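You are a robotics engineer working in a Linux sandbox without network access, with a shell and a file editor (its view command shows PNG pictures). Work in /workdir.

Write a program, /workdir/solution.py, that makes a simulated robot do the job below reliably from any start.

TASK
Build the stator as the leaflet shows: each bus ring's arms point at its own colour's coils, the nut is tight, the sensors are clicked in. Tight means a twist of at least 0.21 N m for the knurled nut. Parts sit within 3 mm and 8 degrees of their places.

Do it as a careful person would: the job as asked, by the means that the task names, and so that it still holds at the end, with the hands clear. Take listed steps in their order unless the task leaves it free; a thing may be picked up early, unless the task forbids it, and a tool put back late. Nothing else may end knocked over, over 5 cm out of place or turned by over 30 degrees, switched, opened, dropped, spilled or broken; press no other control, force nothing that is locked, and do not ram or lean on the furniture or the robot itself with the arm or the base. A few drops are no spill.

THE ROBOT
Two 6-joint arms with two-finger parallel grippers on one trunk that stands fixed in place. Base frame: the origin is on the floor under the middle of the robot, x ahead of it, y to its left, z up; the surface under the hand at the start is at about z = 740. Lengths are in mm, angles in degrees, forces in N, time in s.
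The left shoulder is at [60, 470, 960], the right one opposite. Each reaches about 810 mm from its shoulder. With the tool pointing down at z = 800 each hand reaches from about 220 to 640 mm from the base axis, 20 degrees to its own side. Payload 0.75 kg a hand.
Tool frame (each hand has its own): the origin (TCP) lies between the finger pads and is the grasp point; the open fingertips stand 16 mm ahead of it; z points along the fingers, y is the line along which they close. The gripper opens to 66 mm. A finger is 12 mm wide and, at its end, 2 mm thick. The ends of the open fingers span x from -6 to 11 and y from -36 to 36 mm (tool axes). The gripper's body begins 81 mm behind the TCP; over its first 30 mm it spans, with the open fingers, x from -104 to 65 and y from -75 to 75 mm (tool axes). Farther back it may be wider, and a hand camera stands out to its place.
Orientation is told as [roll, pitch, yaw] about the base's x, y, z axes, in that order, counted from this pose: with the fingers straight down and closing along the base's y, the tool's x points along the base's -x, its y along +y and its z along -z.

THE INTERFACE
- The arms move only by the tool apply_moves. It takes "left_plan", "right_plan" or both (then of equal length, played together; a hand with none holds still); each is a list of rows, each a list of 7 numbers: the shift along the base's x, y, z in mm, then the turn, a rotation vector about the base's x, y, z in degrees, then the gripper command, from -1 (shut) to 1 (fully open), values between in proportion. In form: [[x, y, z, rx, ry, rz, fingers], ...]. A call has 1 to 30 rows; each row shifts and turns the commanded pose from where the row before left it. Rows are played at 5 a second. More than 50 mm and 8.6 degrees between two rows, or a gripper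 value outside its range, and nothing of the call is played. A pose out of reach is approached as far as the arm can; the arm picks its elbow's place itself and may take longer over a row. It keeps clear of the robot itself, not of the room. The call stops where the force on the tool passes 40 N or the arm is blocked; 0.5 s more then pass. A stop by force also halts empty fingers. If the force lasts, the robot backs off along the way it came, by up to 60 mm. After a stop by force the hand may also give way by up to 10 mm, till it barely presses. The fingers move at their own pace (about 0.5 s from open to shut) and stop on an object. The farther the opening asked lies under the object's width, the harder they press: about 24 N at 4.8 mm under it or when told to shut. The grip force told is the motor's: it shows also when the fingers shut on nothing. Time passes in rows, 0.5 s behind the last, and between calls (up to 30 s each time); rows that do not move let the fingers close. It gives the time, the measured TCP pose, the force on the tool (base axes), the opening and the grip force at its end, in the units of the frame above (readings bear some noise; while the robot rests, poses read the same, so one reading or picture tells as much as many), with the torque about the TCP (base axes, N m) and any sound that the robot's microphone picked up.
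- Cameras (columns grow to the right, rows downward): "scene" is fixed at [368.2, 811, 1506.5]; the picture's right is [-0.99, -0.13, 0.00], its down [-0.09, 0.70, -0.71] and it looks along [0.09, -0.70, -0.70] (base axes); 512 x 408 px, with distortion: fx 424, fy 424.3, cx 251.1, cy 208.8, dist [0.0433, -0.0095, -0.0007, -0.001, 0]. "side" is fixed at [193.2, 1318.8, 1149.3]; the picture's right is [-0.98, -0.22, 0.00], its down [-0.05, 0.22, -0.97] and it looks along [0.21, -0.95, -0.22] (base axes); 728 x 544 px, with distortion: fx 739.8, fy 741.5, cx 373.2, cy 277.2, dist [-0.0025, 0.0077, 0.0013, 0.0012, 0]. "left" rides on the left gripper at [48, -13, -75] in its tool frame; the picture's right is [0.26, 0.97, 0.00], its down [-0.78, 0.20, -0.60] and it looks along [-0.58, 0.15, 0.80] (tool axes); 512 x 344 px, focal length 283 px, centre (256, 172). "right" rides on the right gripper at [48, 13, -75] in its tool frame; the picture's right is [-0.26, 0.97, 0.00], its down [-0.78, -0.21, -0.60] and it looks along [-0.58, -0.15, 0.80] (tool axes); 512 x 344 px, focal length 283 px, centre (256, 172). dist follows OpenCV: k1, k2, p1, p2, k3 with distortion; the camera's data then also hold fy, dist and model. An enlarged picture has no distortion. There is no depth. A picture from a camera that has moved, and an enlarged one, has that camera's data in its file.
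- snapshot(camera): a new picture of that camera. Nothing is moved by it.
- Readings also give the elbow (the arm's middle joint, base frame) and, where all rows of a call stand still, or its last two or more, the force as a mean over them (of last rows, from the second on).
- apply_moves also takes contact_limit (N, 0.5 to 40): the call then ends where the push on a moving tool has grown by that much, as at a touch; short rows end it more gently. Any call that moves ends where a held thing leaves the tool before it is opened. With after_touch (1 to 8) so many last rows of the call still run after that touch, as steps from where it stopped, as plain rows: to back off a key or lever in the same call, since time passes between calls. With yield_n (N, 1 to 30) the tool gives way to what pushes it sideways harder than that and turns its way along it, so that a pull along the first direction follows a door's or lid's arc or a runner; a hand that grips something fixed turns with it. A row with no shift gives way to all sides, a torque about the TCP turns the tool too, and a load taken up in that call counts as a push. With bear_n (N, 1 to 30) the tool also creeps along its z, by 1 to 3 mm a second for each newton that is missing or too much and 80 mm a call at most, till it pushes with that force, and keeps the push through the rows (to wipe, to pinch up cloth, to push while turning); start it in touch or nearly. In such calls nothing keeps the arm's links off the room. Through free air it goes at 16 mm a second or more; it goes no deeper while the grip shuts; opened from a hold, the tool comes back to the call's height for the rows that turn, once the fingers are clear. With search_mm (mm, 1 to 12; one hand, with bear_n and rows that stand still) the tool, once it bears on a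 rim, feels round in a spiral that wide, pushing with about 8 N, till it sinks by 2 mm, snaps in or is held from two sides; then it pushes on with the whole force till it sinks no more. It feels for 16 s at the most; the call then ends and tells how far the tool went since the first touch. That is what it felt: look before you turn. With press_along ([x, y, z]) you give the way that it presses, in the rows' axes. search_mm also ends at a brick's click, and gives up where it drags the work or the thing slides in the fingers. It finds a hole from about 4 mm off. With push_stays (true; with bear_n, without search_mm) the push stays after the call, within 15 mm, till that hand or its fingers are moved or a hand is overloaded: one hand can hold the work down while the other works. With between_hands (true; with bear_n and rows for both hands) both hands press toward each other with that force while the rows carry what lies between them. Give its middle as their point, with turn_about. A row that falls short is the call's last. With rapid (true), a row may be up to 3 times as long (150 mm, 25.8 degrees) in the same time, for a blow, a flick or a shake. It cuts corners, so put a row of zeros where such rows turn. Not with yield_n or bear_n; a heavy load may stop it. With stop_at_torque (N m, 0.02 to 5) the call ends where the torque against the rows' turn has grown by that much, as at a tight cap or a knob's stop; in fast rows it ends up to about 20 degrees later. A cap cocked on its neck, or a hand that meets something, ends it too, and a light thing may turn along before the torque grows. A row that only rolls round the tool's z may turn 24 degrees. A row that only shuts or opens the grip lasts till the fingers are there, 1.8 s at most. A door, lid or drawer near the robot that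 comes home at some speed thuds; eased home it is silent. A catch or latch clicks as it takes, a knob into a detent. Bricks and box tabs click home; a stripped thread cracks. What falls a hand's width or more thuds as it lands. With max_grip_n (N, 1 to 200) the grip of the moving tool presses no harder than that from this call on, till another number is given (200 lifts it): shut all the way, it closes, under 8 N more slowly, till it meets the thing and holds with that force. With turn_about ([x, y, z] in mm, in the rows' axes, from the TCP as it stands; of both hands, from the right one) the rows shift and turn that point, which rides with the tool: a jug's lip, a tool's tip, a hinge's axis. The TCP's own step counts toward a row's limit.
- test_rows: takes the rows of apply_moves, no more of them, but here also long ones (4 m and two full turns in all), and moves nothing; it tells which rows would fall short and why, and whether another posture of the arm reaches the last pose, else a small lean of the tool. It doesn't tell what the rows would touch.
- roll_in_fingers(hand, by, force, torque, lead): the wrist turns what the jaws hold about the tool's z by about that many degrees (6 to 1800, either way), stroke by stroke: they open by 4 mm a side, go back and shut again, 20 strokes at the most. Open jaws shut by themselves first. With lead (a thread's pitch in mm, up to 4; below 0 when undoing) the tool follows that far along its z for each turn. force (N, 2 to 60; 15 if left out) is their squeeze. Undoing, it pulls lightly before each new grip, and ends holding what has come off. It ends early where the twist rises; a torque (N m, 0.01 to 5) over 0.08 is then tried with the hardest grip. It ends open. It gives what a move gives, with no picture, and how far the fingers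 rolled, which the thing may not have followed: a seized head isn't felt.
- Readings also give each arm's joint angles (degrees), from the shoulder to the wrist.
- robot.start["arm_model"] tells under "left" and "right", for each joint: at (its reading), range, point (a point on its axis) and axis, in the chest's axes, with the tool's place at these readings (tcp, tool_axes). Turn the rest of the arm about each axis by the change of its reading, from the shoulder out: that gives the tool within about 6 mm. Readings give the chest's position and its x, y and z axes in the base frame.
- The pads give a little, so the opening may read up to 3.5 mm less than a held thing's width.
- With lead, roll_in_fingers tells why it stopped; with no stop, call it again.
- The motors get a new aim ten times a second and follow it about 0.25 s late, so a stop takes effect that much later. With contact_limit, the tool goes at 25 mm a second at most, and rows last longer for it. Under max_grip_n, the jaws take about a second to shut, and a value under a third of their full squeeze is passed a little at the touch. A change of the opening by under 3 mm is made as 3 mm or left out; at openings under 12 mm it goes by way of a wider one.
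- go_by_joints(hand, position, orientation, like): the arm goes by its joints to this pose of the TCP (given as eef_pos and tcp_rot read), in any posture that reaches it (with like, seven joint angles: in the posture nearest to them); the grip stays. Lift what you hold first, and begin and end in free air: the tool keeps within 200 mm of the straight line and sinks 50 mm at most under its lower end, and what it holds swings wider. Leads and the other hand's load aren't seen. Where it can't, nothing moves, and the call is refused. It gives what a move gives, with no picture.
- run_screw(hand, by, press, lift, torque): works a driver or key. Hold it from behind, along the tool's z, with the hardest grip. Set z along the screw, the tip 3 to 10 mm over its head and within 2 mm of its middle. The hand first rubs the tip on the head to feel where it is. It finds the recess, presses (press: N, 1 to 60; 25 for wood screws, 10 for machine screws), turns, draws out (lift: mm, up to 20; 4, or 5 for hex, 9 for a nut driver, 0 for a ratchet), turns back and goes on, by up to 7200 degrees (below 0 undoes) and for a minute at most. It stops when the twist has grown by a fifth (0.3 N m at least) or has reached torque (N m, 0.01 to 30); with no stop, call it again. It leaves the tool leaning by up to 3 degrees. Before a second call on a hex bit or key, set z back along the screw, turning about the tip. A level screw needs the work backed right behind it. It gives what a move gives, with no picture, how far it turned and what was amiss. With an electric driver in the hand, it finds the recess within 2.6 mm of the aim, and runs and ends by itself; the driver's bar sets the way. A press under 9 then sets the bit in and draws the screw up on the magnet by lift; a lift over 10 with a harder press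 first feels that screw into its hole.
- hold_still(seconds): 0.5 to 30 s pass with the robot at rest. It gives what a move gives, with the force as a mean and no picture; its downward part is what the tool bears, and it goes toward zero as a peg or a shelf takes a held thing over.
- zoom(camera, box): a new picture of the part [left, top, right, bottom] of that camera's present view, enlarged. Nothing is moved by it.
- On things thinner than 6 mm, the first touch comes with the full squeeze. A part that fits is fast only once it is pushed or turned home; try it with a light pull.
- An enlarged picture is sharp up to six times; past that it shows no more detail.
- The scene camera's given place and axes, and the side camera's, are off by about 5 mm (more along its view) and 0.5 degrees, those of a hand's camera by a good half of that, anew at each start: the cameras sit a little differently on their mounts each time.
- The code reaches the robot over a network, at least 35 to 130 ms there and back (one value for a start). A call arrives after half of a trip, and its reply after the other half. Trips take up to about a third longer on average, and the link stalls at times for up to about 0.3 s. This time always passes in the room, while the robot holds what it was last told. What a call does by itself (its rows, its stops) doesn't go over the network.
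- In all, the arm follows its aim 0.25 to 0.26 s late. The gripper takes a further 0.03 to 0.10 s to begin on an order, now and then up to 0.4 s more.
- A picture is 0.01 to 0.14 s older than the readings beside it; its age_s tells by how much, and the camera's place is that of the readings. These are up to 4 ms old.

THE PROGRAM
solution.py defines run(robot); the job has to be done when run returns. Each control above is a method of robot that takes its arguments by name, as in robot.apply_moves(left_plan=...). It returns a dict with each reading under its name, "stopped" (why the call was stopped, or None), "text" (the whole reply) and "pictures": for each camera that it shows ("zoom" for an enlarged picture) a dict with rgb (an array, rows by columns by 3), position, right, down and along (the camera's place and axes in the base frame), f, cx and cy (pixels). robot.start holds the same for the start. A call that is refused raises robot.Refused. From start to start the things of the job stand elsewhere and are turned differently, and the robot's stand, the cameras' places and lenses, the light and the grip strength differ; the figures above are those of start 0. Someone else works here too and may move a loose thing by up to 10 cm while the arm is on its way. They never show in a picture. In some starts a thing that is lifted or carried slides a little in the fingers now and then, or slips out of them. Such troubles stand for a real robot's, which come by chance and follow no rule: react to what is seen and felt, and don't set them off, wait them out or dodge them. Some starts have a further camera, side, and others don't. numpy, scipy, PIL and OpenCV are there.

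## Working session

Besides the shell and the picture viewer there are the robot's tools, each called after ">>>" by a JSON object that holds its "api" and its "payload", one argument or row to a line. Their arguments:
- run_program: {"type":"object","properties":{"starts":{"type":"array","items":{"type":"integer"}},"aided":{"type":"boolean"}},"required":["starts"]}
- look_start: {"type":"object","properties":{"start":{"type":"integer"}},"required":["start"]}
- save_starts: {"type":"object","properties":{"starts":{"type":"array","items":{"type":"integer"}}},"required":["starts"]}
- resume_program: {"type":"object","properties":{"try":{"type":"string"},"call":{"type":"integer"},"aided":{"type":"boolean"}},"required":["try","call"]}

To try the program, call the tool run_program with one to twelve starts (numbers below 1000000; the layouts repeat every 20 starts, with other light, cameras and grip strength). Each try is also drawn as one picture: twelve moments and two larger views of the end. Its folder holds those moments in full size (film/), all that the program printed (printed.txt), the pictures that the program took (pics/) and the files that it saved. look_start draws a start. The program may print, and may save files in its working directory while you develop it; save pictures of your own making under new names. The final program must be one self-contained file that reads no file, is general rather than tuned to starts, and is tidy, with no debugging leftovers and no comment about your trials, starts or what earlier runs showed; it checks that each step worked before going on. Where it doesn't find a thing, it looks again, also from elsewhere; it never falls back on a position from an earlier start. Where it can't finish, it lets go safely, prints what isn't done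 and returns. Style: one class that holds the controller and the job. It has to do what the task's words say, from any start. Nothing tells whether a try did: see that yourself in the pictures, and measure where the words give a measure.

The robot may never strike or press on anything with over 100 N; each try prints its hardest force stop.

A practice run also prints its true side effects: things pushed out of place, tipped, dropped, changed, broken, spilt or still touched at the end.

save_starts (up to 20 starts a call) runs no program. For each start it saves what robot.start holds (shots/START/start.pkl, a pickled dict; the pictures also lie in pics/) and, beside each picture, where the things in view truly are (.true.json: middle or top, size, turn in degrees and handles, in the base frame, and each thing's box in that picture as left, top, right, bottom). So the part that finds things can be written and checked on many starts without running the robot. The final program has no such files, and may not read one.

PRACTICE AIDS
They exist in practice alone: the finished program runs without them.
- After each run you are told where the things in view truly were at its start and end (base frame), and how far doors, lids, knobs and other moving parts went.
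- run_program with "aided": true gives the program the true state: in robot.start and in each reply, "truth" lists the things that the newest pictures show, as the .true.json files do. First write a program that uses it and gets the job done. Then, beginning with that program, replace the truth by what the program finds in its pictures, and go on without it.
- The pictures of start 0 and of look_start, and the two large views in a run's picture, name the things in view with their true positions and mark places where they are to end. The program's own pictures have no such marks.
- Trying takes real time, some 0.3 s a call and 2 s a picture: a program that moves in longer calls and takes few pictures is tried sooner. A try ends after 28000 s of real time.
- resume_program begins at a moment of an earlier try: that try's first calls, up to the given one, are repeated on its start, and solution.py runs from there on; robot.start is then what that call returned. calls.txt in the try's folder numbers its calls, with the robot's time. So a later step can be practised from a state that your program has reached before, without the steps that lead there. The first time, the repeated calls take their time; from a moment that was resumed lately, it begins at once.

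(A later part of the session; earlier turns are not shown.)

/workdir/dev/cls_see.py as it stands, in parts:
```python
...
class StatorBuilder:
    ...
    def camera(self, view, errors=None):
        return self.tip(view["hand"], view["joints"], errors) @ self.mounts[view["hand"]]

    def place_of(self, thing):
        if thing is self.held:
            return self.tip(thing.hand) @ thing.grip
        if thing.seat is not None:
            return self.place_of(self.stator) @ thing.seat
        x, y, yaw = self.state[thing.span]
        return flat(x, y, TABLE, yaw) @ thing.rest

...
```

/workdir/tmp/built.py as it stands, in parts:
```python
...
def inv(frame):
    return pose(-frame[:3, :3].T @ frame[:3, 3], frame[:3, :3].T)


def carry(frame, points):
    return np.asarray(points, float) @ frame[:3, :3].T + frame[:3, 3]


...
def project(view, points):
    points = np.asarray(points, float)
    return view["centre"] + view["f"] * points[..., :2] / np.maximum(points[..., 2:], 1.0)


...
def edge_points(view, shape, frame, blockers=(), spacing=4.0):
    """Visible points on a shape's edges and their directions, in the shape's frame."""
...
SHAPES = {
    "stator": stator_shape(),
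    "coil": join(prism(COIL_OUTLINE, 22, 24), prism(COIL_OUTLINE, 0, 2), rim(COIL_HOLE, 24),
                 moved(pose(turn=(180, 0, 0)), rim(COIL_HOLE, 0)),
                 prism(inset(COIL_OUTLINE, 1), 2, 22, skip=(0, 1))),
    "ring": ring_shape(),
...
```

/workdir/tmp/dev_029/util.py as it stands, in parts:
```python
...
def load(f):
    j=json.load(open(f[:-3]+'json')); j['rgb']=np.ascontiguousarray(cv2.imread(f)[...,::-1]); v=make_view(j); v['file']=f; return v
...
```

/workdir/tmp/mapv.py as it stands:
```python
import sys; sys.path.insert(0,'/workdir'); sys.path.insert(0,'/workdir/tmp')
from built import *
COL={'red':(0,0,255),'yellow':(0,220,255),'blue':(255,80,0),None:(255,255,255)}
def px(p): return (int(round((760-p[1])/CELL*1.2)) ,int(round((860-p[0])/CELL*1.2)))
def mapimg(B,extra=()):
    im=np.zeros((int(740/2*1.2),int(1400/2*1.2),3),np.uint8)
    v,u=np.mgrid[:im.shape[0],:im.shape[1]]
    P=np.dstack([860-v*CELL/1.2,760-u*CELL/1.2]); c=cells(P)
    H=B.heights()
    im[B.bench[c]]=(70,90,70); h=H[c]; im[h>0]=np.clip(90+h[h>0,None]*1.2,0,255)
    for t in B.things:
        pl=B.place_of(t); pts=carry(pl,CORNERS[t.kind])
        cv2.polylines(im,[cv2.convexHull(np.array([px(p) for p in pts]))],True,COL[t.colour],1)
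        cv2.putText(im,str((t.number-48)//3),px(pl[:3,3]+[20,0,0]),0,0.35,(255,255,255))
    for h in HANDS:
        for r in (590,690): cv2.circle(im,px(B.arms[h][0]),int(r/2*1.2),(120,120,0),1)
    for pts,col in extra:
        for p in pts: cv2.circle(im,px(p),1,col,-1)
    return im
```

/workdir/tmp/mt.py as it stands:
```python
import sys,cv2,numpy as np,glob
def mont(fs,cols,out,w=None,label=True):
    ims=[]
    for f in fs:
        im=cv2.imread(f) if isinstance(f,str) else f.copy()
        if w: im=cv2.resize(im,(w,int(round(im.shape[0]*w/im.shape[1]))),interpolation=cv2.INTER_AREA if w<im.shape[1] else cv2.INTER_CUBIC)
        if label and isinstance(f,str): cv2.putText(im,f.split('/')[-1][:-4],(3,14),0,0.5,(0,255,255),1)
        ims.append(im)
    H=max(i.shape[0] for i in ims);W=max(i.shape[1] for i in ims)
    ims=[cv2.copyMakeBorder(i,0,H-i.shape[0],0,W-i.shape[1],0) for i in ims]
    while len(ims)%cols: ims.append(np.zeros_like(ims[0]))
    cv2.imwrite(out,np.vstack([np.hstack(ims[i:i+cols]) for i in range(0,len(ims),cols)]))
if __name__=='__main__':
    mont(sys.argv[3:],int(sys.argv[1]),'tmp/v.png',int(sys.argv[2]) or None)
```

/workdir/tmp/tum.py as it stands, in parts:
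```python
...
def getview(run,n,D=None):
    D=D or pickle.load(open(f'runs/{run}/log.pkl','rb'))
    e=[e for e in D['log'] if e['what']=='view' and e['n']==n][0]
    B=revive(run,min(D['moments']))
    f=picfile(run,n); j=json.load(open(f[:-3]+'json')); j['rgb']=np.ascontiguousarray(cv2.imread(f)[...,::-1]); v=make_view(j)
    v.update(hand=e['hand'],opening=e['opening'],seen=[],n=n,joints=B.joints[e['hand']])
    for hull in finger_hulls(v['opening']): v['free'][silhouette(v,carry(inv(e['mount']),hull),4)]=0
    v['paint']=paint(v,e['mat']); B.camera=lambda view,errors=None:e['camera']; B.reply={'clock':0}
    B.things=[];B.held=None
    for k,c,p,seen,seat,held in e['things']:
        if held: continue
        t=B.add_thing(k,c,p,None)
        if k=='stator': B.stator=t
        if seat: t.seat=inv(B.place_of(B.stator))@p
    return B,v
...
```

View /workdir/tmp/v.png

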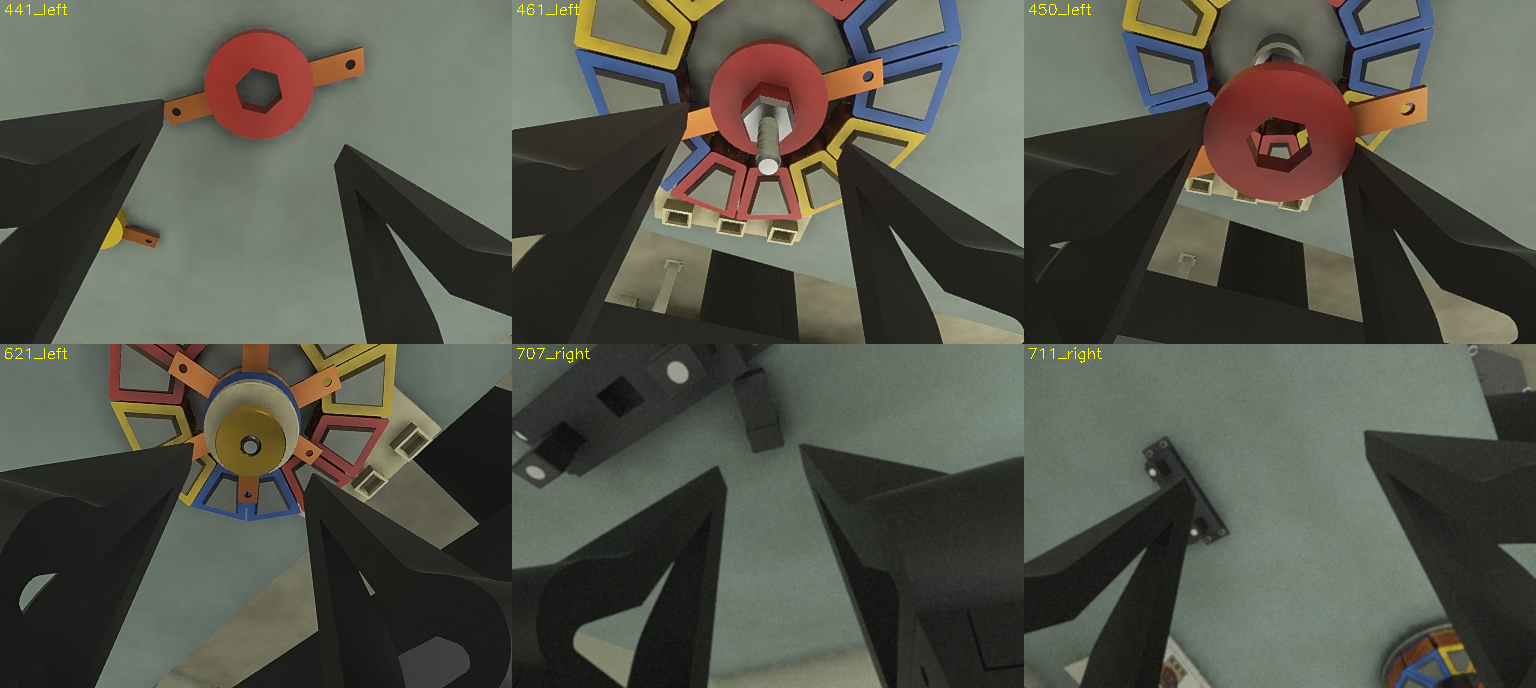

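```bash
cd /workdir && grep "holder\|pocket\|discover.*sensor" runs/029_start47/out.txt | cut -c1-170 | head -24; cat > tmp/g4.py <<'E'
from tum import *
run='029_start47'; D=pickle.load(open(f'runs/{run}/log.pkl','rb')); ims=[]
for n in (5,6,7,97,98,100,101,110):
    B,v=getview(run,n,D); cam=B.camera(v)
    c=project(v,carry(inv(cam),[570,-225,750])); half=int(np.clip(100*v['f']/np.linalg.norm(np.array([570,-225,750])-cam[:3,3]),20,200)); k=190/half
    M=np.array([[k,0,190-k*c[0]],[0,k,190-k*c[1]]]); im=cv2.warpAffine(np.clip(v['rgb'][...,::-1]*1.6,0,255).astype(np.uint8),M,(380,380),flags=cv2.INTER_CUBIC)
    for t in B.things:
        if t.kind in('holder','sensor'):
            fr=inv(cam)@B.place_of(t); p,a=edge_points(v,SHAPES[t.kind],fr,spacing=2)
            for u in project(v,carry(fr,p)): cv2.circle(im,tuple(np.round(M@np.r_[u,1]).astype(int).tolist()),0,(0,255,0) if t.kind=='holder' else (0,0,255),-1)
    cv2.putText(im,str(n),(5,15),0,0.5,(0,255,255)); ims.append(im)
mont(ims,4,'tmp/v.png')
E
python3 tmp/g4.py
```

```text
  26.7     discover 5 [ 559. -262.] holder dark 0.57
  26.7     pocket 5 -36 0.83 {'other': 0.63, 'pale': 0.28, 'dark': 0.09}
  26.7     pocket 5 0 0.90 {'mat': 0.08, 'dark': 0.92}
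  26.7     pocket 5 36 0.86 {'other': 0.6, 'pale': 0.36}
  26.7     pocket 6 0 0.68 {'mat': 1.0}
  26.7     pocket 8 0 0.90 {'dark': 1.0}
  26.7     discover 8 [ 600. -219.] sensor dark 0.35
  42.1     discover 9 [466. 706.] sensor dark 0.06 sensor dark 0.26 tumbled [472. 688. 772.] up [ 0.4  0.5 -0.7]
  42.1     discover 9 [340. 379.] sensor dark -0.03 sensor dark 0.24 tumbled [339. 390. 774.] up [-0.   0.5 -0.9]
  42.1     discover 9 [424. 517.] sensor dark -0.00 sensor dark 0.18 tumbled [415. 494. 747.] up [0.9 0.4 0.1]
  54.7     discover 10 [356. 227.] sensor dark 0.05 sensor dark 0.21 tumbled [333. 229. 748.] up [ 0.7 -0.7  0.1]
  54.7     discover 10 [386. 144.] sensor dark -0.18 sensor dark -0.10 tumbled [379. 138. 748.] up [ 0.5 -0.8  0.2]
  54.7     discover 10 [337. 381.] sensor dark -0.06 sensor dark 0.13 tumbled [357. 370. 746.] up [1.  0.2 0.1]
  67.0     discover 11 [652. 703.] sensor dark -0.11 sensor dark 0.15 tumbled [644. 696. 756.] up [ 0.8 -0.6 -0.2]
  67.0     discover 11 [514. 441.] sensor dark 0.05 sensor dark 0.25 tumbled [520. 454. 745.] up [1.  0.  0.2]
  67.0     discover 11 [437. 312.] sensor dark -0.24 sensor dark 0.21 tumbled [444. 327. 774.] up [ 0.3  0.5 -0.8]
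  78.5     discover 12 [422. 517.] sensor dark 0.02 sensor dark 0.34 tumbled [436. 513. 746.] up [ 0.9 -0.2  0.3]
 187.7     pocket 23 0 0.61 {'mat': 1.0}
 689.5     pocket 74 0 0.87 {}
 689.5     discover 74 [ 600. -212.] sensor dark 0.42
 700.0     discover 76 [ 597. -208.] sensor dark 0.38
 742.0     pocket 80 0 0.97 {}
 742.0     discover 80 [ 592. -211.] sensor dark 0.39
 751.1     discover 81 [ 599. -211.] sensor dark 0.36
```

View /workdir/tmp/v.png

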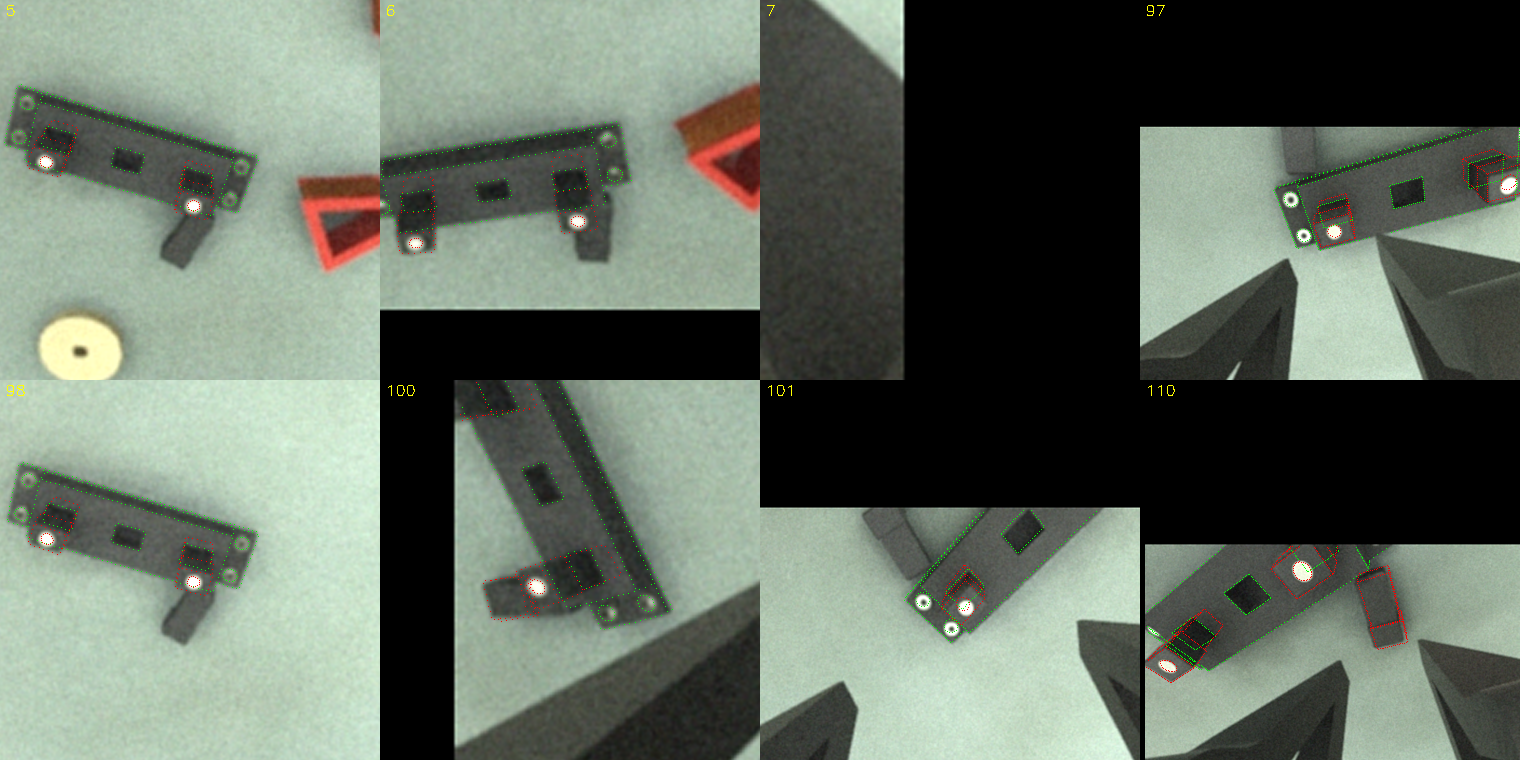

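```bash
cd /workdir; ls; wc -l dev/*.py; cat build.py; ls runs | tail -15
```

```text
build.py
dev
pics
runs
shots
solution.py
start0
tmp
    69 dev/arm.py
    40 dev/base0.py
   404 dev/cls_job.py
   148 dev/cls_move.py
   143 dev/cls_plan.py
   474 dev/cls_see.py
    82 dev/ctl0.py
   142 dev/devmain.py
    41 dev/exp1.py
    29 dev/exp2.py
    19 dev/exp3.py
    17 dev/exp4.py
    18 dev/exp5.py
    86 dev/exp6.py
    43 dev/exp7.py
    23 dev/kin.py
   119 dev/models.py
    24 dev/partsp.py
    36 dev/pfit.py
   143 dev/plan.py
    78 dev/see.py
    20 dev/statorp.py
    23 dev/util.py
   298 dev/vis.py
  2519 total
import sys,re
final='--final' in sys.argv
files=[a for a in sys.argv[1:] if not a.startswith('--')] or 'vis models arm see plan cls_see cls_move cls_plan cls_job'.split()+(['main'] if final else ['devmain'])
out=''
for f in files:
    lines=[l for l in open('dev/'+f+'.py').read().split('\n') if not l.rstrip().endswith('# dev') and not (final and l.rstrip().endswith('# log'))]
    text='\n'.join(lines).strip('\n')
    out+=('' if not out else '\n\n' if text.startswith('    ') else '\n\n\n')+text
for a in sys.argv:
    if a.startswith('--resume='):
        folder,call=a[9:].split(':'); out=out.replace('RESUME = None','RESUME = (%r, %s)'%(folder,call))
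    if a.startswith('--stop='):
        out=out.replace('STOP_AT = 99999','STOP_AT = '+a[7:])
open('tmp/built.py' if '--tmp' in sys.argv else 'solution.py','w').write(out+'\n')
026_start26
027_start33
028_start37
029_start40
029_start41
029_start42
029_start43
029_start44
029_start45
029_start47
029_start50
029_start51
029_start54
029_start55
029_start59
```

```bash
cd /workdir; cat dev/vis.py dev/models.py
```

```text
from contextlib import suppress
from itertools import product
from types import SimpleNamespace

import cv2
import numpy as np
from scipy.spatial.transform import Rotation

Trouble = RuntimeError
PAINTS = ("other", "mat", "red", "yellow", "blue", "copper", "pale", "dark")
SLIDE_LIMIT, SHARP = 80, (3, 2, 1.4, 1, 0.7, 0.7)


def rot(vector):
    return cv2.Rodrigues(np.radians(np.asarray(vector, float)))[0]


def rotvec(matrix):
    return np.degrees(Rotation.from_matrix(matrix[:3, :3]).as_rotvec())


def pose(position=(0, 0, 0), turn=(0, 0, 0)):
    """A 4 x 4 pose from a position and a rotation vector or matrix."""
    result = np.eye(4)
    result[:3, :3] = turn if np.ndim(turn) == 2 else rot(turn)
    result[:3, 3] = position
    return result


def flat(x, y, z, yaw=0.0):
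    return pose((x, y, z), (0, 0, yaw))


def raised(frame, by):
    return pose((0, 0, by)) @ frame


def inv(frame):
    return pose(-frame[:3, :3].T @ frame[:3, 3], frame[:3, :3].T)


def carry(frame, points):
    return np.asarray(points, float) @ frame[:3, :3].T + frame[:3, 3]


def unit(vectors):
    vectors = np.asarray(vectors, float)
    return vectors / np.maximum(np.linalg.norm(vectors, axis=-1, keepdims=True), 1e-12)


def wrap(angle, period=360.0):
    return (angle + period / 2) % period - period / 2


def yaw_of(frame):
    return float(np.degrees(np.arctan2(frame[1, 0], frame[0, 0])))


def ngon(radius, sides=36, phase=0.0):
    angles = np.radians(phase + np.arange(sides) * 360.0 / sides)
    return radius * np.c_[np.cos(angles), np.sin(angles)]


def rect(x0, x1, y0, y1):
    return np.array([[x0, y0], [x1, y0], [x1, y1], [x0, y1]], float)


def inset(polygon, by):
    """A convex, counter-clockwise polygon with every side moved inward."""
    along = unit(np.roll(polygon, -1, 0) - polygon)
    inward = np.c_[-along[:, 1], along[:, 0]]
    before = np.roll(inward, 1, 0)
    return polygon + by * (inward + before) / (1 + (inward * before).sum(1, keepdims=True))


def loft(*rings, skip=(), solid=True):
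    """A convex body through (polygon, height) rings, as (edges, [planes]).

    An edge is a row of: start, end, both face normals, and whether it shows only as an outline.
    """
    points = [np.c_[polygon, np.full(len(polygon), float(z))] for polygon, z in rings]
    count = len(points[0])
    up = np.tile([0.0, 0.0, 1.0], (count, 1))
    sides = [unit(np.cross(np.roll(a, -1, 0) - a, b - a)) for a, b in zip(points, points[1:])]
    faces = [-up] + sides + [up]
    edges = [np.c_[ring, np.roll(ring, -1, 0), faces[i], faces[i + 1], np.zeros(count)]
             for i, ring in enumerate(points) if i not in skip]
    edges += [np.c_[a, b, side, np.roll(side, 1, 0), np.full(count, count > 8)]
              for a, b, side in zip(points, points[1:], sides) if b[0, 2] - a[0, 2] > 4.4]
    stride = max(count // 12, 1)
    planes = [np.c_[side, (side * ring).sum(1)][::stride] for side, ring in zip(sides, points)]
    if stride > 1:
        planes = [plane - [0, 0, 0, 0.035] * plane for plane in planes]
    planes += [[[0, 0, -1, -rings[0][1]], [0, 0, 1, rings[-1][1]]]]
    return np.vstack(edges), [np.vstack(planes)] if solid else []


def rim(polygon, z, closed=True):
    """The edge of a hole or of a mark in a top face."""
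    ring = np.c_[polygon, np.full(len(polygon), float(z))]
    up = np.tile([0.0, 0.0, 1.0], (len(ring), 1))
    edges = np.c_[ring, np.roll(ring, -1, 0), up, up, np.zeros(len(ring))]
    return edges if closed else edges[:-1], []


def moved(frame, shape):
    edges, solids = shape
    turn = frame[:3, :3]
    edges = np.c_[carry(frame, edges[:, 0:3]), carry(frame, edges[:, 3:6]),
                  edges[:, 6:9] @ turn.T, edges[:, 9:12] @ turn.T, edges[:, 12]]
    return edges, [np.c_[s[:, :3] @ turn.T, s[:, 3] + s[:, :3] @ turn.T @ frame[:3, 3]] for s in solids]


def join(*shapes):
    return np.vstack([edges for edges, _ in shapes]), [s for _, solids in shapes for s in solids]


def hidden(points, eye, solids):
    """Which points have one of the convex solids between them and the eye."""
    result = np.zeros(len(points), bool)
    rays = eye - points
    start = points + 0.6 * unit(rays)
    for planes in solids:
        gap = planes[:, 3] - 0.1 - start @ planes[:, :3].T
        rate = rays @ planes[:, :3].T
        at = gap / np.where(np.abs(rate) < 1e-9, 1e-9, rate)
        enter = np.where(rate <= -1e-9, at, 0).max(1)
        leave = np.where(rate > -1e-9, at, 1).min(1)
        result |= np.maximum(enter, 0) < np.minimum(leave, 1)
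    return result


def make_view(picture):
    """A picture without distortion, with its lens and its camera's pose as read."""
    f, cx, cy = picture["f"], picture["cx"], picture["cy"]
    rgb = picture["rgb"]
    if np.any(picture.get("dist", 0)):
        lens = np.array([[f, 0, cx], [0, picture.get("fy", f), cy], [0, 0, 1]])
        rgb = cv2.undistort(rgb, lens, np.asarray(picture["dist"], float), None,
                            np.array([[f, 0, cx], [0, f, cy], [0, 0, 1]]))
    axes = Rotation.from_matrix(np.array([picture[k] for k in ("right", "down", "along")]).T).as_matrix()
    return {"rgb": rgb, "image": cv2.GaussianBlur(rgb.astype(np.float32), (0, 0), 0.6), "f": f,
            "centre": np.array([cx, cy]) - 0.5, "pose": pose(picture["position"], axes),
            "free": np.ones(rgb.shape[:2], np.uint8)}


def project(view, points):
    points = np.asarray(points, float)
    return view["centre"] + view["f"] * points[..., :2] / np.maximum(points[..., 2:], 1.0)


def lookup(image, pixels):
    pixels = pixels.astype(np.float32)
    if pixels.ndim == 2:
        return lookup(image, pixels[:, None])[:, 0]
    return cv2.remap(image, pixels[..., 0], pixels[..., 1], cv2.INTER_LINEAR, borderMode=cv2.BORDER_REPLICATE)


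def is_free(view, pixels):
    height, width = view["free"].shape
    u, v = np.round(pixels[..., 0]).astype(int), np.round(pixels[..., 1]).astype(int)
    inside = (u > 1) & (v > 1) & (u < width - 2) & (v < height - 2)
    return inside & (view["free"][v.clip(0, height - 1), u.clip(0, width - 1)] > 0)


def edge_points(view, shape, frame, blockers=(), spacing=4.0):
    """Visible points on a shape's edges and their directions, in the shape's frame."""
    edges, solids = shape
    eye = inv(frame)[:3, 3]
    sight = unit(eye - edges[:, :3])
    first, second = (sight * edges[:, 6:9]).sum(1), (sight * edges[:, 9:12]).sum(1)
    edges = edges[np.where(edges[:, 12] > 0, first * second < 0, np.maximum(first, second) > 0.03)]
    ends = [project(view, carry(frame, edges[:, k:k + 3])) for k in (0, 3)]
    counts = np.clip(np.round(np.linalg.norm(ends[1] - ends[0], axis=1) / spacing), 1, 60).astype(int)
    which = np.repeat(np.arange(len(edges)), counts)
    share = (np.arange(len(which)) - np.repeat(np.cumsum(counts) - counts, counts) + 0.5) / counts[which]
    run = (edges[:, 3:6] - edges[:, :3])[which]
    points = edges[which, :3] + run * share[:, None]
    seen = carry(frame, points)
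    keep = is_free(view, project(view, seen)) & (seen[:, 2] > 15)
    keep[keep] = ~hidden(points[keep], eye, solids) & ~hidden(seen[keep], np.zeros(3), blockers)
    return points[keep], unit(run[keep])


def edge_normals(view, frame, points, along):
    pixels = project(view, carry(frame, points))
    tangent = unit(project(view, carry(frame, points + 0.1 * along)) - pixels)
    return pixels, np.c_[-tangent[:, 1], tangent[:, 0]]


def edge_peaks(view, pixels, normals, reach):
    """Along each normal: where the picture's edges lie, and how clear they are (0 to 1)."""
    steps = np.arange(-reach - 2, reach + 3, dtype=float)
    line = pixels[:, None] + steps[None, :, None] * normals[:, None]
    tangent = np.c_[-normals[:, 1], normals[:, 0]][:, None]
    colours = sum(lookup(view["image"], line + k * tangent) for k in (-1.2, 0, 1.2)) / 3
    slope = np.linalg.norm(colours[:, 2:] - colours[:, :-2], axis=2)
    left, middle, right = slope[:, :-2], slope[:, 1:-1], slope[:, 2:]
    peak = (middle >= left) & (middle > right) & is_free(view, line[:, 2:-2])
    places = steps[2:-2] + np.where(peak, 0.5 * (left - right) / np.minimum(left - 2 * middle + right, -1e-6), 0)
    return places, peak * middle ** 2 / (middle ** 2 + 14.0 ** 2)


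def pixel_rates(view, frame, points, normals):
    """How far edge points move along their normals per mm and per degree of the shape's own motion."""
    seen = carry(frame, points)
    scale = view["f"] / seen[:, 2:]
    pull = np.c_[normals, -(normals * seen[:, :2]).sum(1, keepdims=True) / seen[:, 2:]] * scale @ frame[:3, :3]
    return np.c_[pull, np.radians(np.cross(points, pull))]


def offset(start, end):
    """The shift and the turn, in start's own axes, that lead from one pose to another."""
    step = inv(start) @ end
    return np.r_[step[:3, 3], rotvec(step)]


def fit_edges(view, shape, frame, spread, widths=(4, *SHARP), blockers=(), anchor=None):
    """Refines a shape's pose in the camera frame. spread is the prior's covariance about anchor."""
    anchor = frame if anchor is None else anchor
    prior = np.linalg.inv(spread if np.ndim(spread) == 2 else np.diag(np.square(spread, dtype=float)))
    result = {"pose": frame, "match": 0.0, "count": 0, "info": np.zeros((6, 6))}
    for index, width in enumerate(widths):
        if index % 3 == 0:
            points, along = edge_points(view, shape, frame, blockers)
            if len(points) < 8:
                return result
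        pixels, normals = edge_normals(view, frame, points, along)
        places, clear = edge_peaks(view, pixels, normals, int(np.ceil(3 * width)))
        rates = pixel_rates(view, frame, points, normals)
        step, away = np.zeros(6), offset(anchor, frame)
        for _ in range(3):
            votes = clear * np.exp(-0.5 * ((places - (rates @ step)[:, None]) / width) ** 2)
            total = votes.sum(1)
            target = (votes * places).sum(1) / (total + 1e-9)
            weight = total / (total + 0.25) / max(width, 1.0) ** 2
            info = rates.T @ (rates * weight[:, None])
            step = np.linalg.solve(info + prior, rates.T @ (weight * target) - prior @ away)
        frame = frame @ pose(step[:3], step[3:])
    return {"pose": frame, "match": float(votes.max(1).mean()), "count": len(points), "info": info}


def edge_layers(image, free):
    """Two pictures that tell how clear the edges are and which way they run."""
    du, dv = (cv2.Sobel(image, cv2.CV_32F, *k, scale=0.25) for k in ((1, 0), (0, 1)))
    uu, vv, uv = (du * du).sum(2), (dv * dv).sum(2), (du * dv).sum(2)
    damp = free / (uu + vv + 20.0 ** 2)
    return [cv2.GaussianBlur(k * damp, (0, 0), 1.2) for k in (uu - vv, 2 * uv)]


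def slide_search(view, shape, frame, reach, blockers=()):
    """The score and the pose, turned about the camera by up to reach pixels, at which edges meet best."""
    points, along = edge_points(view, shape, frame, blockers, spacing=3.0)
    if len(points) < 8:
        return 0.0, frame
    pixels, normals = edge_normals(view, frame, points, along)
    if "layers" not in view:
        view["layers"] = [np.pad(layer, SLIDE_LIMIT) for layer in edge_layers(view["image"], view["free"])]
    reach = int(np.clip(reach, 1, SLIDE_LIMIT))
    weights = (normals[:, 0] ** 2 - normals[:, 1] ** 2, 2 * normals[:, 0] * normals[:, 1])
    cells = np.round(pixels).astype(int) + SLIDE_LIMIT
    low, high = cells.min(0), cells.max(0) + 1
    score = 0
    for layer, weight in zip(view["layers"], weights):
        pattern = np.zeros((high - low)[::-1], np.float32)
        np.add.at(pattern, tuple((cells - low)[:, ::-1].T), weight)
        window = layer[low[1] - reach:high[1] + reach, low[0] - reach:high[0] + reach]
        score = score + cv2.matchTemplate(window, pattern, cv2.TM_CCORR)
    _, best, _, peak = cv2.minMaxLoc(score)
    middle = np.median(pixels, 0) - view["centre"]
    before, after = unit(np.r_[middle, view["f"]]), unit(np.r_[middle + peak - reach, view["f"]])
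    return best / (len(points) + 10), pose(turn=np.degrees(np.cross(before, after))) @ frame


def silhouette(view, points, margin=0.0):
    """The mask of the convex hull of these camera-frame points, grown by margin pixels."""
    mask = np.zeros(view["free"].shape, np.uint8)
    hull = cv2.convexHull(np.round(8 * project(view, points).clip(-3000, 3000)).astype(np.int32))
    cv2.fillConvexPoly(mask, hull, 1, shift=3)
    if margin:
        cv2.polylines(mask, [hull], True, 1, int(2 * margin), shift=3)
    return mask > 0


def paint(view, mat):
    """Sorts the pixels by colour, taking the bench mat's colour as neutral."""
    ratio = np.log((cv2.GaussianBlur(view["image"], (0, 0), 0.8) + 4) / (mat + 4))
    red, blue, light = ratio[..., 0] - ratio[..., 1], ratio[..., 2] - ratio[..., 1], ratio.max(2)
    tests = {"blue": (blue > 0.25) & (red < 0.05), "red": (red > 0.4) & (blue > -0.4 * red),
             "yellow": (blue < -0.3) & (red < -0.55 * blue), "copper": red > 0.28, "dark": light < -0.42,
             "mat": (np.abs(red) < 0.06) & (np.abs(blue) < 0.07) & (light < 0.32), "pale": light > 0.2}
    return np.select(list(tests.values()), [PAINTS.index(name) for name in tests], PAINTS.index("other"))


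def on_level(view, camera, pixels, height):
    """Where the rays through these pixels come down to a height."""
    rays = np.concatenate([(pixels - view["centre"]) / view["f"], np.ones_like(pixels[..., :1])], -1) @ camera[:3, :3].T
    return camera[:3, 3] + rays * (height - camera[2, 3]) / np.minimum(rays[..., 2:], -1e-3)
from vis import *  # dev

TABLE, BENCH_EDGE = 740.0, 235.0
DOWN = np.diag([-1.0, 1.0, -1.0])
COIL_RADIUS, DISC_TOP, TOOTH_TOP, BOSS_TOP, HEX_TOP, STUD_TOP = 63.5, 13.8, 41.8, 43.0, 69.5, 97.8
SOCKET_RADIUS, SOCKET_PITCH, SOCKET_TOP, SOCKET_FLOOR = 112.0, 40.0, 24.0, 12.8


def trapezoid(x0, x1, half0, half1):
    return np.array([[x0, -half0], [x1, -half1], [x1, half1], [x0, half0]], float)


def prism(polygon, z0, z1, **options):
    return loft((polygon, z0), (polygon, z1), **options)


def stator_shape():
    """The back iron, standing on z = 0, with its sensor tab along +x."""
    tooth, post = trapezoid(48.6, 78.35, 6.0, 14.0), ngon(11.55, 6, 30)
    tooth = loft((tooth, DISC_TOP), (tooth, 38.8), (inset(tooth, 1.45), TOOTH_TOP))
    tab = prism(rect(72, 127.8, -59.8, 59.8), 1.8, 12.8)
    parts = [moved(flat(0, 0, 0, 15 + 30 * k), tooth) for k in range(12)]
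    parts += [loft((ngon(92, 72), 3.8), (ngon(92, 72), 11.9), (ngon(90, 72), DISC_TOP)),
              loft((ngon(15.9), DISC_TOP), (ngon(15.9), 40.8), (ngon(14), BOSS_TOP)),
              loft((post, BOSS_TOP), (post, 66.3), (inset(post, 1.4), HEX_TOP)),
              loft((ngon(3.95, 24), HEX_TOP), (ngon(3.95, 24), STUD_TOP - 1), (ngon(3, 24), STUD_TOP), skip=(0, 1)),
              (tab[0][np.maximum(tab[0][:, 0], tab[0][:, 3]) > 100], tab[1])]
    socket = join(prism(rect(-8.3, 8.3, -10.3, 10.3), 13.3, SOCKET_TOP), rim(rect(-6.3, 6.3, -8.3, 8.3), SOCKET_TOP))
    return join(*parts, *[moved(flat(SOCKET_RADIUS, k * SOCKET_PITCH, 0), socket) for k in (-1, 0, 1)])


def ring_shape():
    arm = join(prism(rect(25, 50, -6, 6), 3.25, 5.7), rim(ngon(2.3, 12) + [44, 0], 5.7))
    return join(prism(ngon(26, 48), 0, 9), rim(ngon(11.85, 6, 30), 9), arm, moved(flat(0, 0, 0, 180), arm))


def holder_shape():
    pockets = [rim(rect(k - 7.7, k + 7.7, -5.7, 5.7), 13.5) for k in (-36, 0, 36)]
    screws = [rim(ngon(3.7, 16) + [x, y], 4) for x in (-57, 57) for y in (-10, 10)]
    return join(prism(rect(-50, 50, -17, 17), 3, 13.5, skip=(0,)), prism(rect(-64, 64, -17, 17), 0, 3),
                *pockets, *screws)


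COIL_OUTLINE, COIL_HOLE = trapezoid(-21, 21, 10.7, 22), trapezoid(-15.4, 15.4, 6.3, 14.55)
SHAPES = {
    "stator": stator_shape(),
    "coil": join(prism(COIL_OUTLINE, 22, 24), prism(COIL_OUTLINE, 0, 2), rim(COIL_HOLE, 24),
                 moved(pose(turn=(180, 0, 0)), rim(COIL_HOLE, 0)),
                 prism(inset(COIL_OUTLINE, 1), 2, 22, skip=(0, 1))),
    "ring": ring_shape(),
    "washer": join(prism(ngon(24, 48), 0, 8.1), rim(ngon(4.5, 24), 8.1)),
    "nut": join(prism(ngon(16.05, 48), 5, 14), prism(ngon(10), 0, 5, skip=(1,)), rim(ngon(4.5, 24), 14)),
    "sensor": join(prism(rect(-5, 5, -7, 7), 0, 22), prism(rect(-5.7, 5.7, -7.9, 7.9), 22, 33.9),
                   rim(ngon(2.9, 16), 33.9)),
    "holder": holder_shape(),
}

CORNERS = {kind: np.unique(edges[:, :3].round(1), axis=0) for kind, (edges, _) in SHAPES.items()}
CORES = dict(CORNERS, ring=CORNERS["ring"][np.hypot(*CORNERS["ring"][:, :2].T) < 27])
MIDDLES = {kind: (corners.min(0) + corners.max(0)) / 2 for kind, corners in CORNERS.items()}


def leaning(kind, up):
    """The pose of a part with its middle at the origin and this direction of its own pointing up."""
    axis = unit(np.cross(up, (0, 0, 1)) + [0, 1e-6, 0])
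    return pose(turn=axis * np.degrees(np.arccos(unit(up)[2]))) @ pose(-MIDDLES[kind])


def resting(kind, up):
    lean = leaning(kind, up)
    return raised(lean, -carry(lean, CORNERS[kind])[:, 2].min())


def directions(count):
    """So many directions, spread evenly."""
    heights = np.linspace(1, -1, count)
    angles = np.pi * (3 - np.sqrt(5)) * np.arange(count)
    return np.c_[np.sqrt(1 - heights ** 2)[:, None] * np.c_[np.cos(angles), np.sin(angles)], heights]


# The faces on which a part can lie, the usual ones first, and the ways it may lean after a fall.
UPRIGHT, POCKET = np.eye(4), pose((0, 0, 3))
OTHER_UPS = {"coil": [(0.26, -0.966, 0), (-1, 0, 0), (1, 0, 0)], "washer": [(1, 0, 0)], "nut": [(1, 0, 0), (0, 0, -1)],
             "sensor": [(-1, 0, 0.035), (0, 1, 0.04)]}
RESTS = {kind: [UPRIGHT] + [resting(kind, up) for up in OTHER_UPS.get(kind, [])] for kind in SHAPES}
USUAL_RESTS = {kind: rests if kind == "sensor" else rests[:1] for kind, rests in RESTS.items()}
SPHERE, MERIDIAN = directions(110), np.c_[ngon(1, 24)[:13, 1], np.zeros(13), ngon(1, 24)[:13, 0]]
LEANS = {kind: [leaning(kind, up) for up in ups] for kind, ups in (
    ("coil", SPHERE[SPHERE[:, 2] > -0.05]), ("ring", SPHERE[SPHERE[:, 2] > 0.6]), ("washer", MERIDIAN[:7]),
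    ("nut", MERIDIAN), ("sensor", SPHERE[SPHERE[:, 0] > -0.05]))}
STATOR_PIECES = {"pale": [CORNERS["stator"][(CORNERS["stator"][:, 0] > 93) & (CORNERS["stator"][:, 2] < 13)]],
                 "dark": [CORNERS["stator"][np.hypot(*CORNERS["stator"][:, :2].T) < 93]]
                 + [np.array([*product((103, 121), (y - 11, y + 11), (13, SOCKET_TOP))]) for y in (-40, 0, 40)]}
PERIODS = {"stator": 360, "coil": 360, "ring": 180, "washer": 15, "nut": 15, "sensor": 180, "holder": 180}
LOOKS = {"coil": (("red", "yellow", "blue"), 150, 2600), "ring": (("red", "yellow", "blue"), 700, 3200),
         "washer": (("pale",), 600, 2800), "nut": (("yellow",), 250, 1500),
         "sensor": (("dark",), 110, 1500), "holder": (("dark",), 1500, 8500)}

TIP = pose((2.9, 0, 17.8))


def finger_outline(opening):
    """The edges of both fingertips that stand against the background, about the middle between the tips."""
    rows = []
    for side in (-1, 1):
        inner = side * (opening / 2 + 0.4)
        near, far = np.array([5.2, inner, 0]), np.array([-5.2, inner, 0])
        outer = near + [0, side * 0.45, 0]
        rows += [np.r_[near, far], np.r_[far, far + [-2.9, 0, -20]],
                 np.r_[outer + [0.4, side * 0.8, -2], outer + [4.3, side * 7.8, -20]]]
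    return np.c_[rows, np.tile([1.0, 0, 0, 1, 0, 0, 0], (6, 1))], []


def finger_hulls(opening):
    """Corner points of convex pieces that cover both fingers."""
    blade = [[5.2, 0, 0], [-5.2, 0, 0], [5.2, 0.9, 0], [-5.2, 0.9, 0],
             [17.2, 0, -55], [-13.4, 0, -55], [17.2, 22.4, -55], [-13.4, 22.4, -55], [-16, 0, -75], [-16, 22, -75]]
    root = [[x, y, z] for x, z in ((15, -55), (22.5, -62), (24, -70), (10, -80), (-14, -78)) for y in (2, 27)]
    return [(np.array(piece) + [0, opening / 2, 0]) * [1, side, 1] for piece in (blade, root) for side in (-1, 1)]
```

```bash
cd /workdir; cat dev/see.py
```

```text
from arm import *  # dev

CELL, MAP_CORNER, MAP_SIZE = 2.0, np.array([100.0, -760.0]), (420, 800)
MAP_POINTS = np.stack(np.meshgrid(*[np.arange(n) for n in MAP_SIZE], indexing="ij"), -1) * CELL + MAP_CORNER
ERROR_SPREAD = np.r_[[1.3] * 6, 2.5, 2.5, 3, 0.4, 0.4, 0.01, 0.3, 0.3, 1, 0.4, 0.4, 0.4]
SLACK_SPREAD = np.array([0.05, 0.05, 0.08, 0.15, 0.15, 0.15])
SHAPE_SPREAD = np.array([0.15, 0.15, 0.25, 0.1, 0.1, 0.1])


def cells(points):
    """The map cells under these points, as an index."""
    index = np.round((np.asarray(points)[..., :2] - MAP_CORNER) / CELL).astype(int)
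    return index[..., 0].clip(0, MAP_SIZE[0] - 1), index[..., 1].clip(0, MAP_SIZE[1] - 1)


def from_above(view, camera, image, height):
    """A picture laid onto the map at a height, and where the view really shows the map."""
    seen = carry(inv(camera), np.dstack([MAP_POINTS, np.full(MAP_SIZE, height)]))
    pixels = project(view, seen).clip(-9, 2000)
    steep = np.linalg.norm(seen, axis=2) < 2.2 * (camera[2, 3] - height)
    return lookup(image, pixels), is_free(view, pixels) & (seen[..., 2] > 15) & steep


def disc_centres(view, camera, radius, height, count=2):
    """The likeliest middles of a level circle."""
    image, shown = from_above(view, camera, view["image"], height)
    layers = edge_layers(image, cv2.erode(shown.astype(np.uint8), np.ones((3, 3))))
    half = int(radius / CELL) + 2
    v, u = np.mgrid[-half:half + 1, -half:half + 1]
    ring, angle = np.abs(np.hypot(u, v) - radius / CELL) < 1, np.arctan2(v, u)
    score = sum(cv2.filter2D(layer, -1, (ring * wave(2 * angle)).astype(np.float32) / ring.sum())
                for layer, wave in zip(layers, (np.cos, np.sin)))
    peaks = np.argwhere((score >= cv2.dilate(score, np.ones((15, 15)))) & (score > 0.1))
    return [MAP_POINTS[tuple(peak)] for peak in sorted(peaks, key=lambda peak: -score[tuple(peak)])[:count]]


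def paint_shares(view, mask):
    counts = np.bincount(view["paint"][mask & (view["free"] > 0)], minlength=len(PAINTS))
    return dict(zip(PAINTS, counts / max(counts.sum(), 1)))


def appearance(view, kind, frame):
    """How much of a shape's place is in sight, the colours in it, those just beside it and those round it."""
    points = carry(frame, CORES[kind])
    if points[:, 2].min() < 15:
        return 0.0, None, None, None
    scale = view["f"] / frame[2, 3]
    inside, beside, around = (silhouette(view, points, margin) for margin in (0, 1.5 + scale, 2 + 9 * scale))
    area = cv2.contourArea(cv2.convexHull(project(view, points).astype(np.float32)))
    shown = (inside & (view["free"] > 0)).sum() / max(area, 1)
    near = silhouette(view, points, 3 + 2.5 * scale) & ~beside
    return shown, paint_shares(view, inside), paint_shares(view, near), paint_shares(view, around & ~beside)


def likeness(view, kind, fit, on_mat):
    """How much a fitted shape looks like the part itself, and the colour that it has."""
    shown, inside, beside, around = appearance(view, kind, fit["pose"])
    if shown < 0.55 or fit["count"] < 16:
        return 0.0, None
    colour = max(LOOKS[kind][0], key=inside.get)
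    filled = min((inside[colour] + 0.2 * (kind == "coil") * inside["copper"]) / FILL[kind], 1)
    return fit["match"] + 0.5 * (filled - 1) - 0.5 * beside[colour] - on_mat * max(0.5 - around["mat"], 0), colour


def patches(view, camera, colour, known):
    """The middles of the patches of a colour that lie within sight on the bench, with their areas."""
    mask = ((view["paint"] == PAINTS.index(colour)) & (view["free"] > 0) & ~known).astype(np.uint8)
    _, _, stats, centres = cv2.connectedComponentsWithStats(cv2.morphologyEx(mask, cv2.MORPH_OPEN, np.ones((2, 2))))
    for count, pixel in sorted(zip(stats[1:, cv2.CC_STAT_AREA], centres[1:].tolist()), reverse=True):
        spot = on_level(view, camera, np.array(pixel), TABLE + 10)
        sight, depth = np.linalg.norm(spot - camera[:3, 3]), carry(inv(camera), spot)[2]
        if spot[0] > BENCH_EDGE and sight < min(600, 2.6 * (camera[2, 3] - TABLE)):
            yield spot, count * depth ** 3 / sight / view["f"] ** 2


GOOD_MATCH = {"stator": 0.4, "coil": 0.45, "ring": 0.45, "washer": 0.45, "nut": 0.45, "sensor": 0.38, "holder": 0.35}
FILL = {"coil": 0.3, "ring": 0.65, "washer": 0.7, "nut": 0.6, "sensor": 0.9, "holder": 0.85}
SURE_MATCH, ODD_PENALTY = 0.68, 0.07
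```

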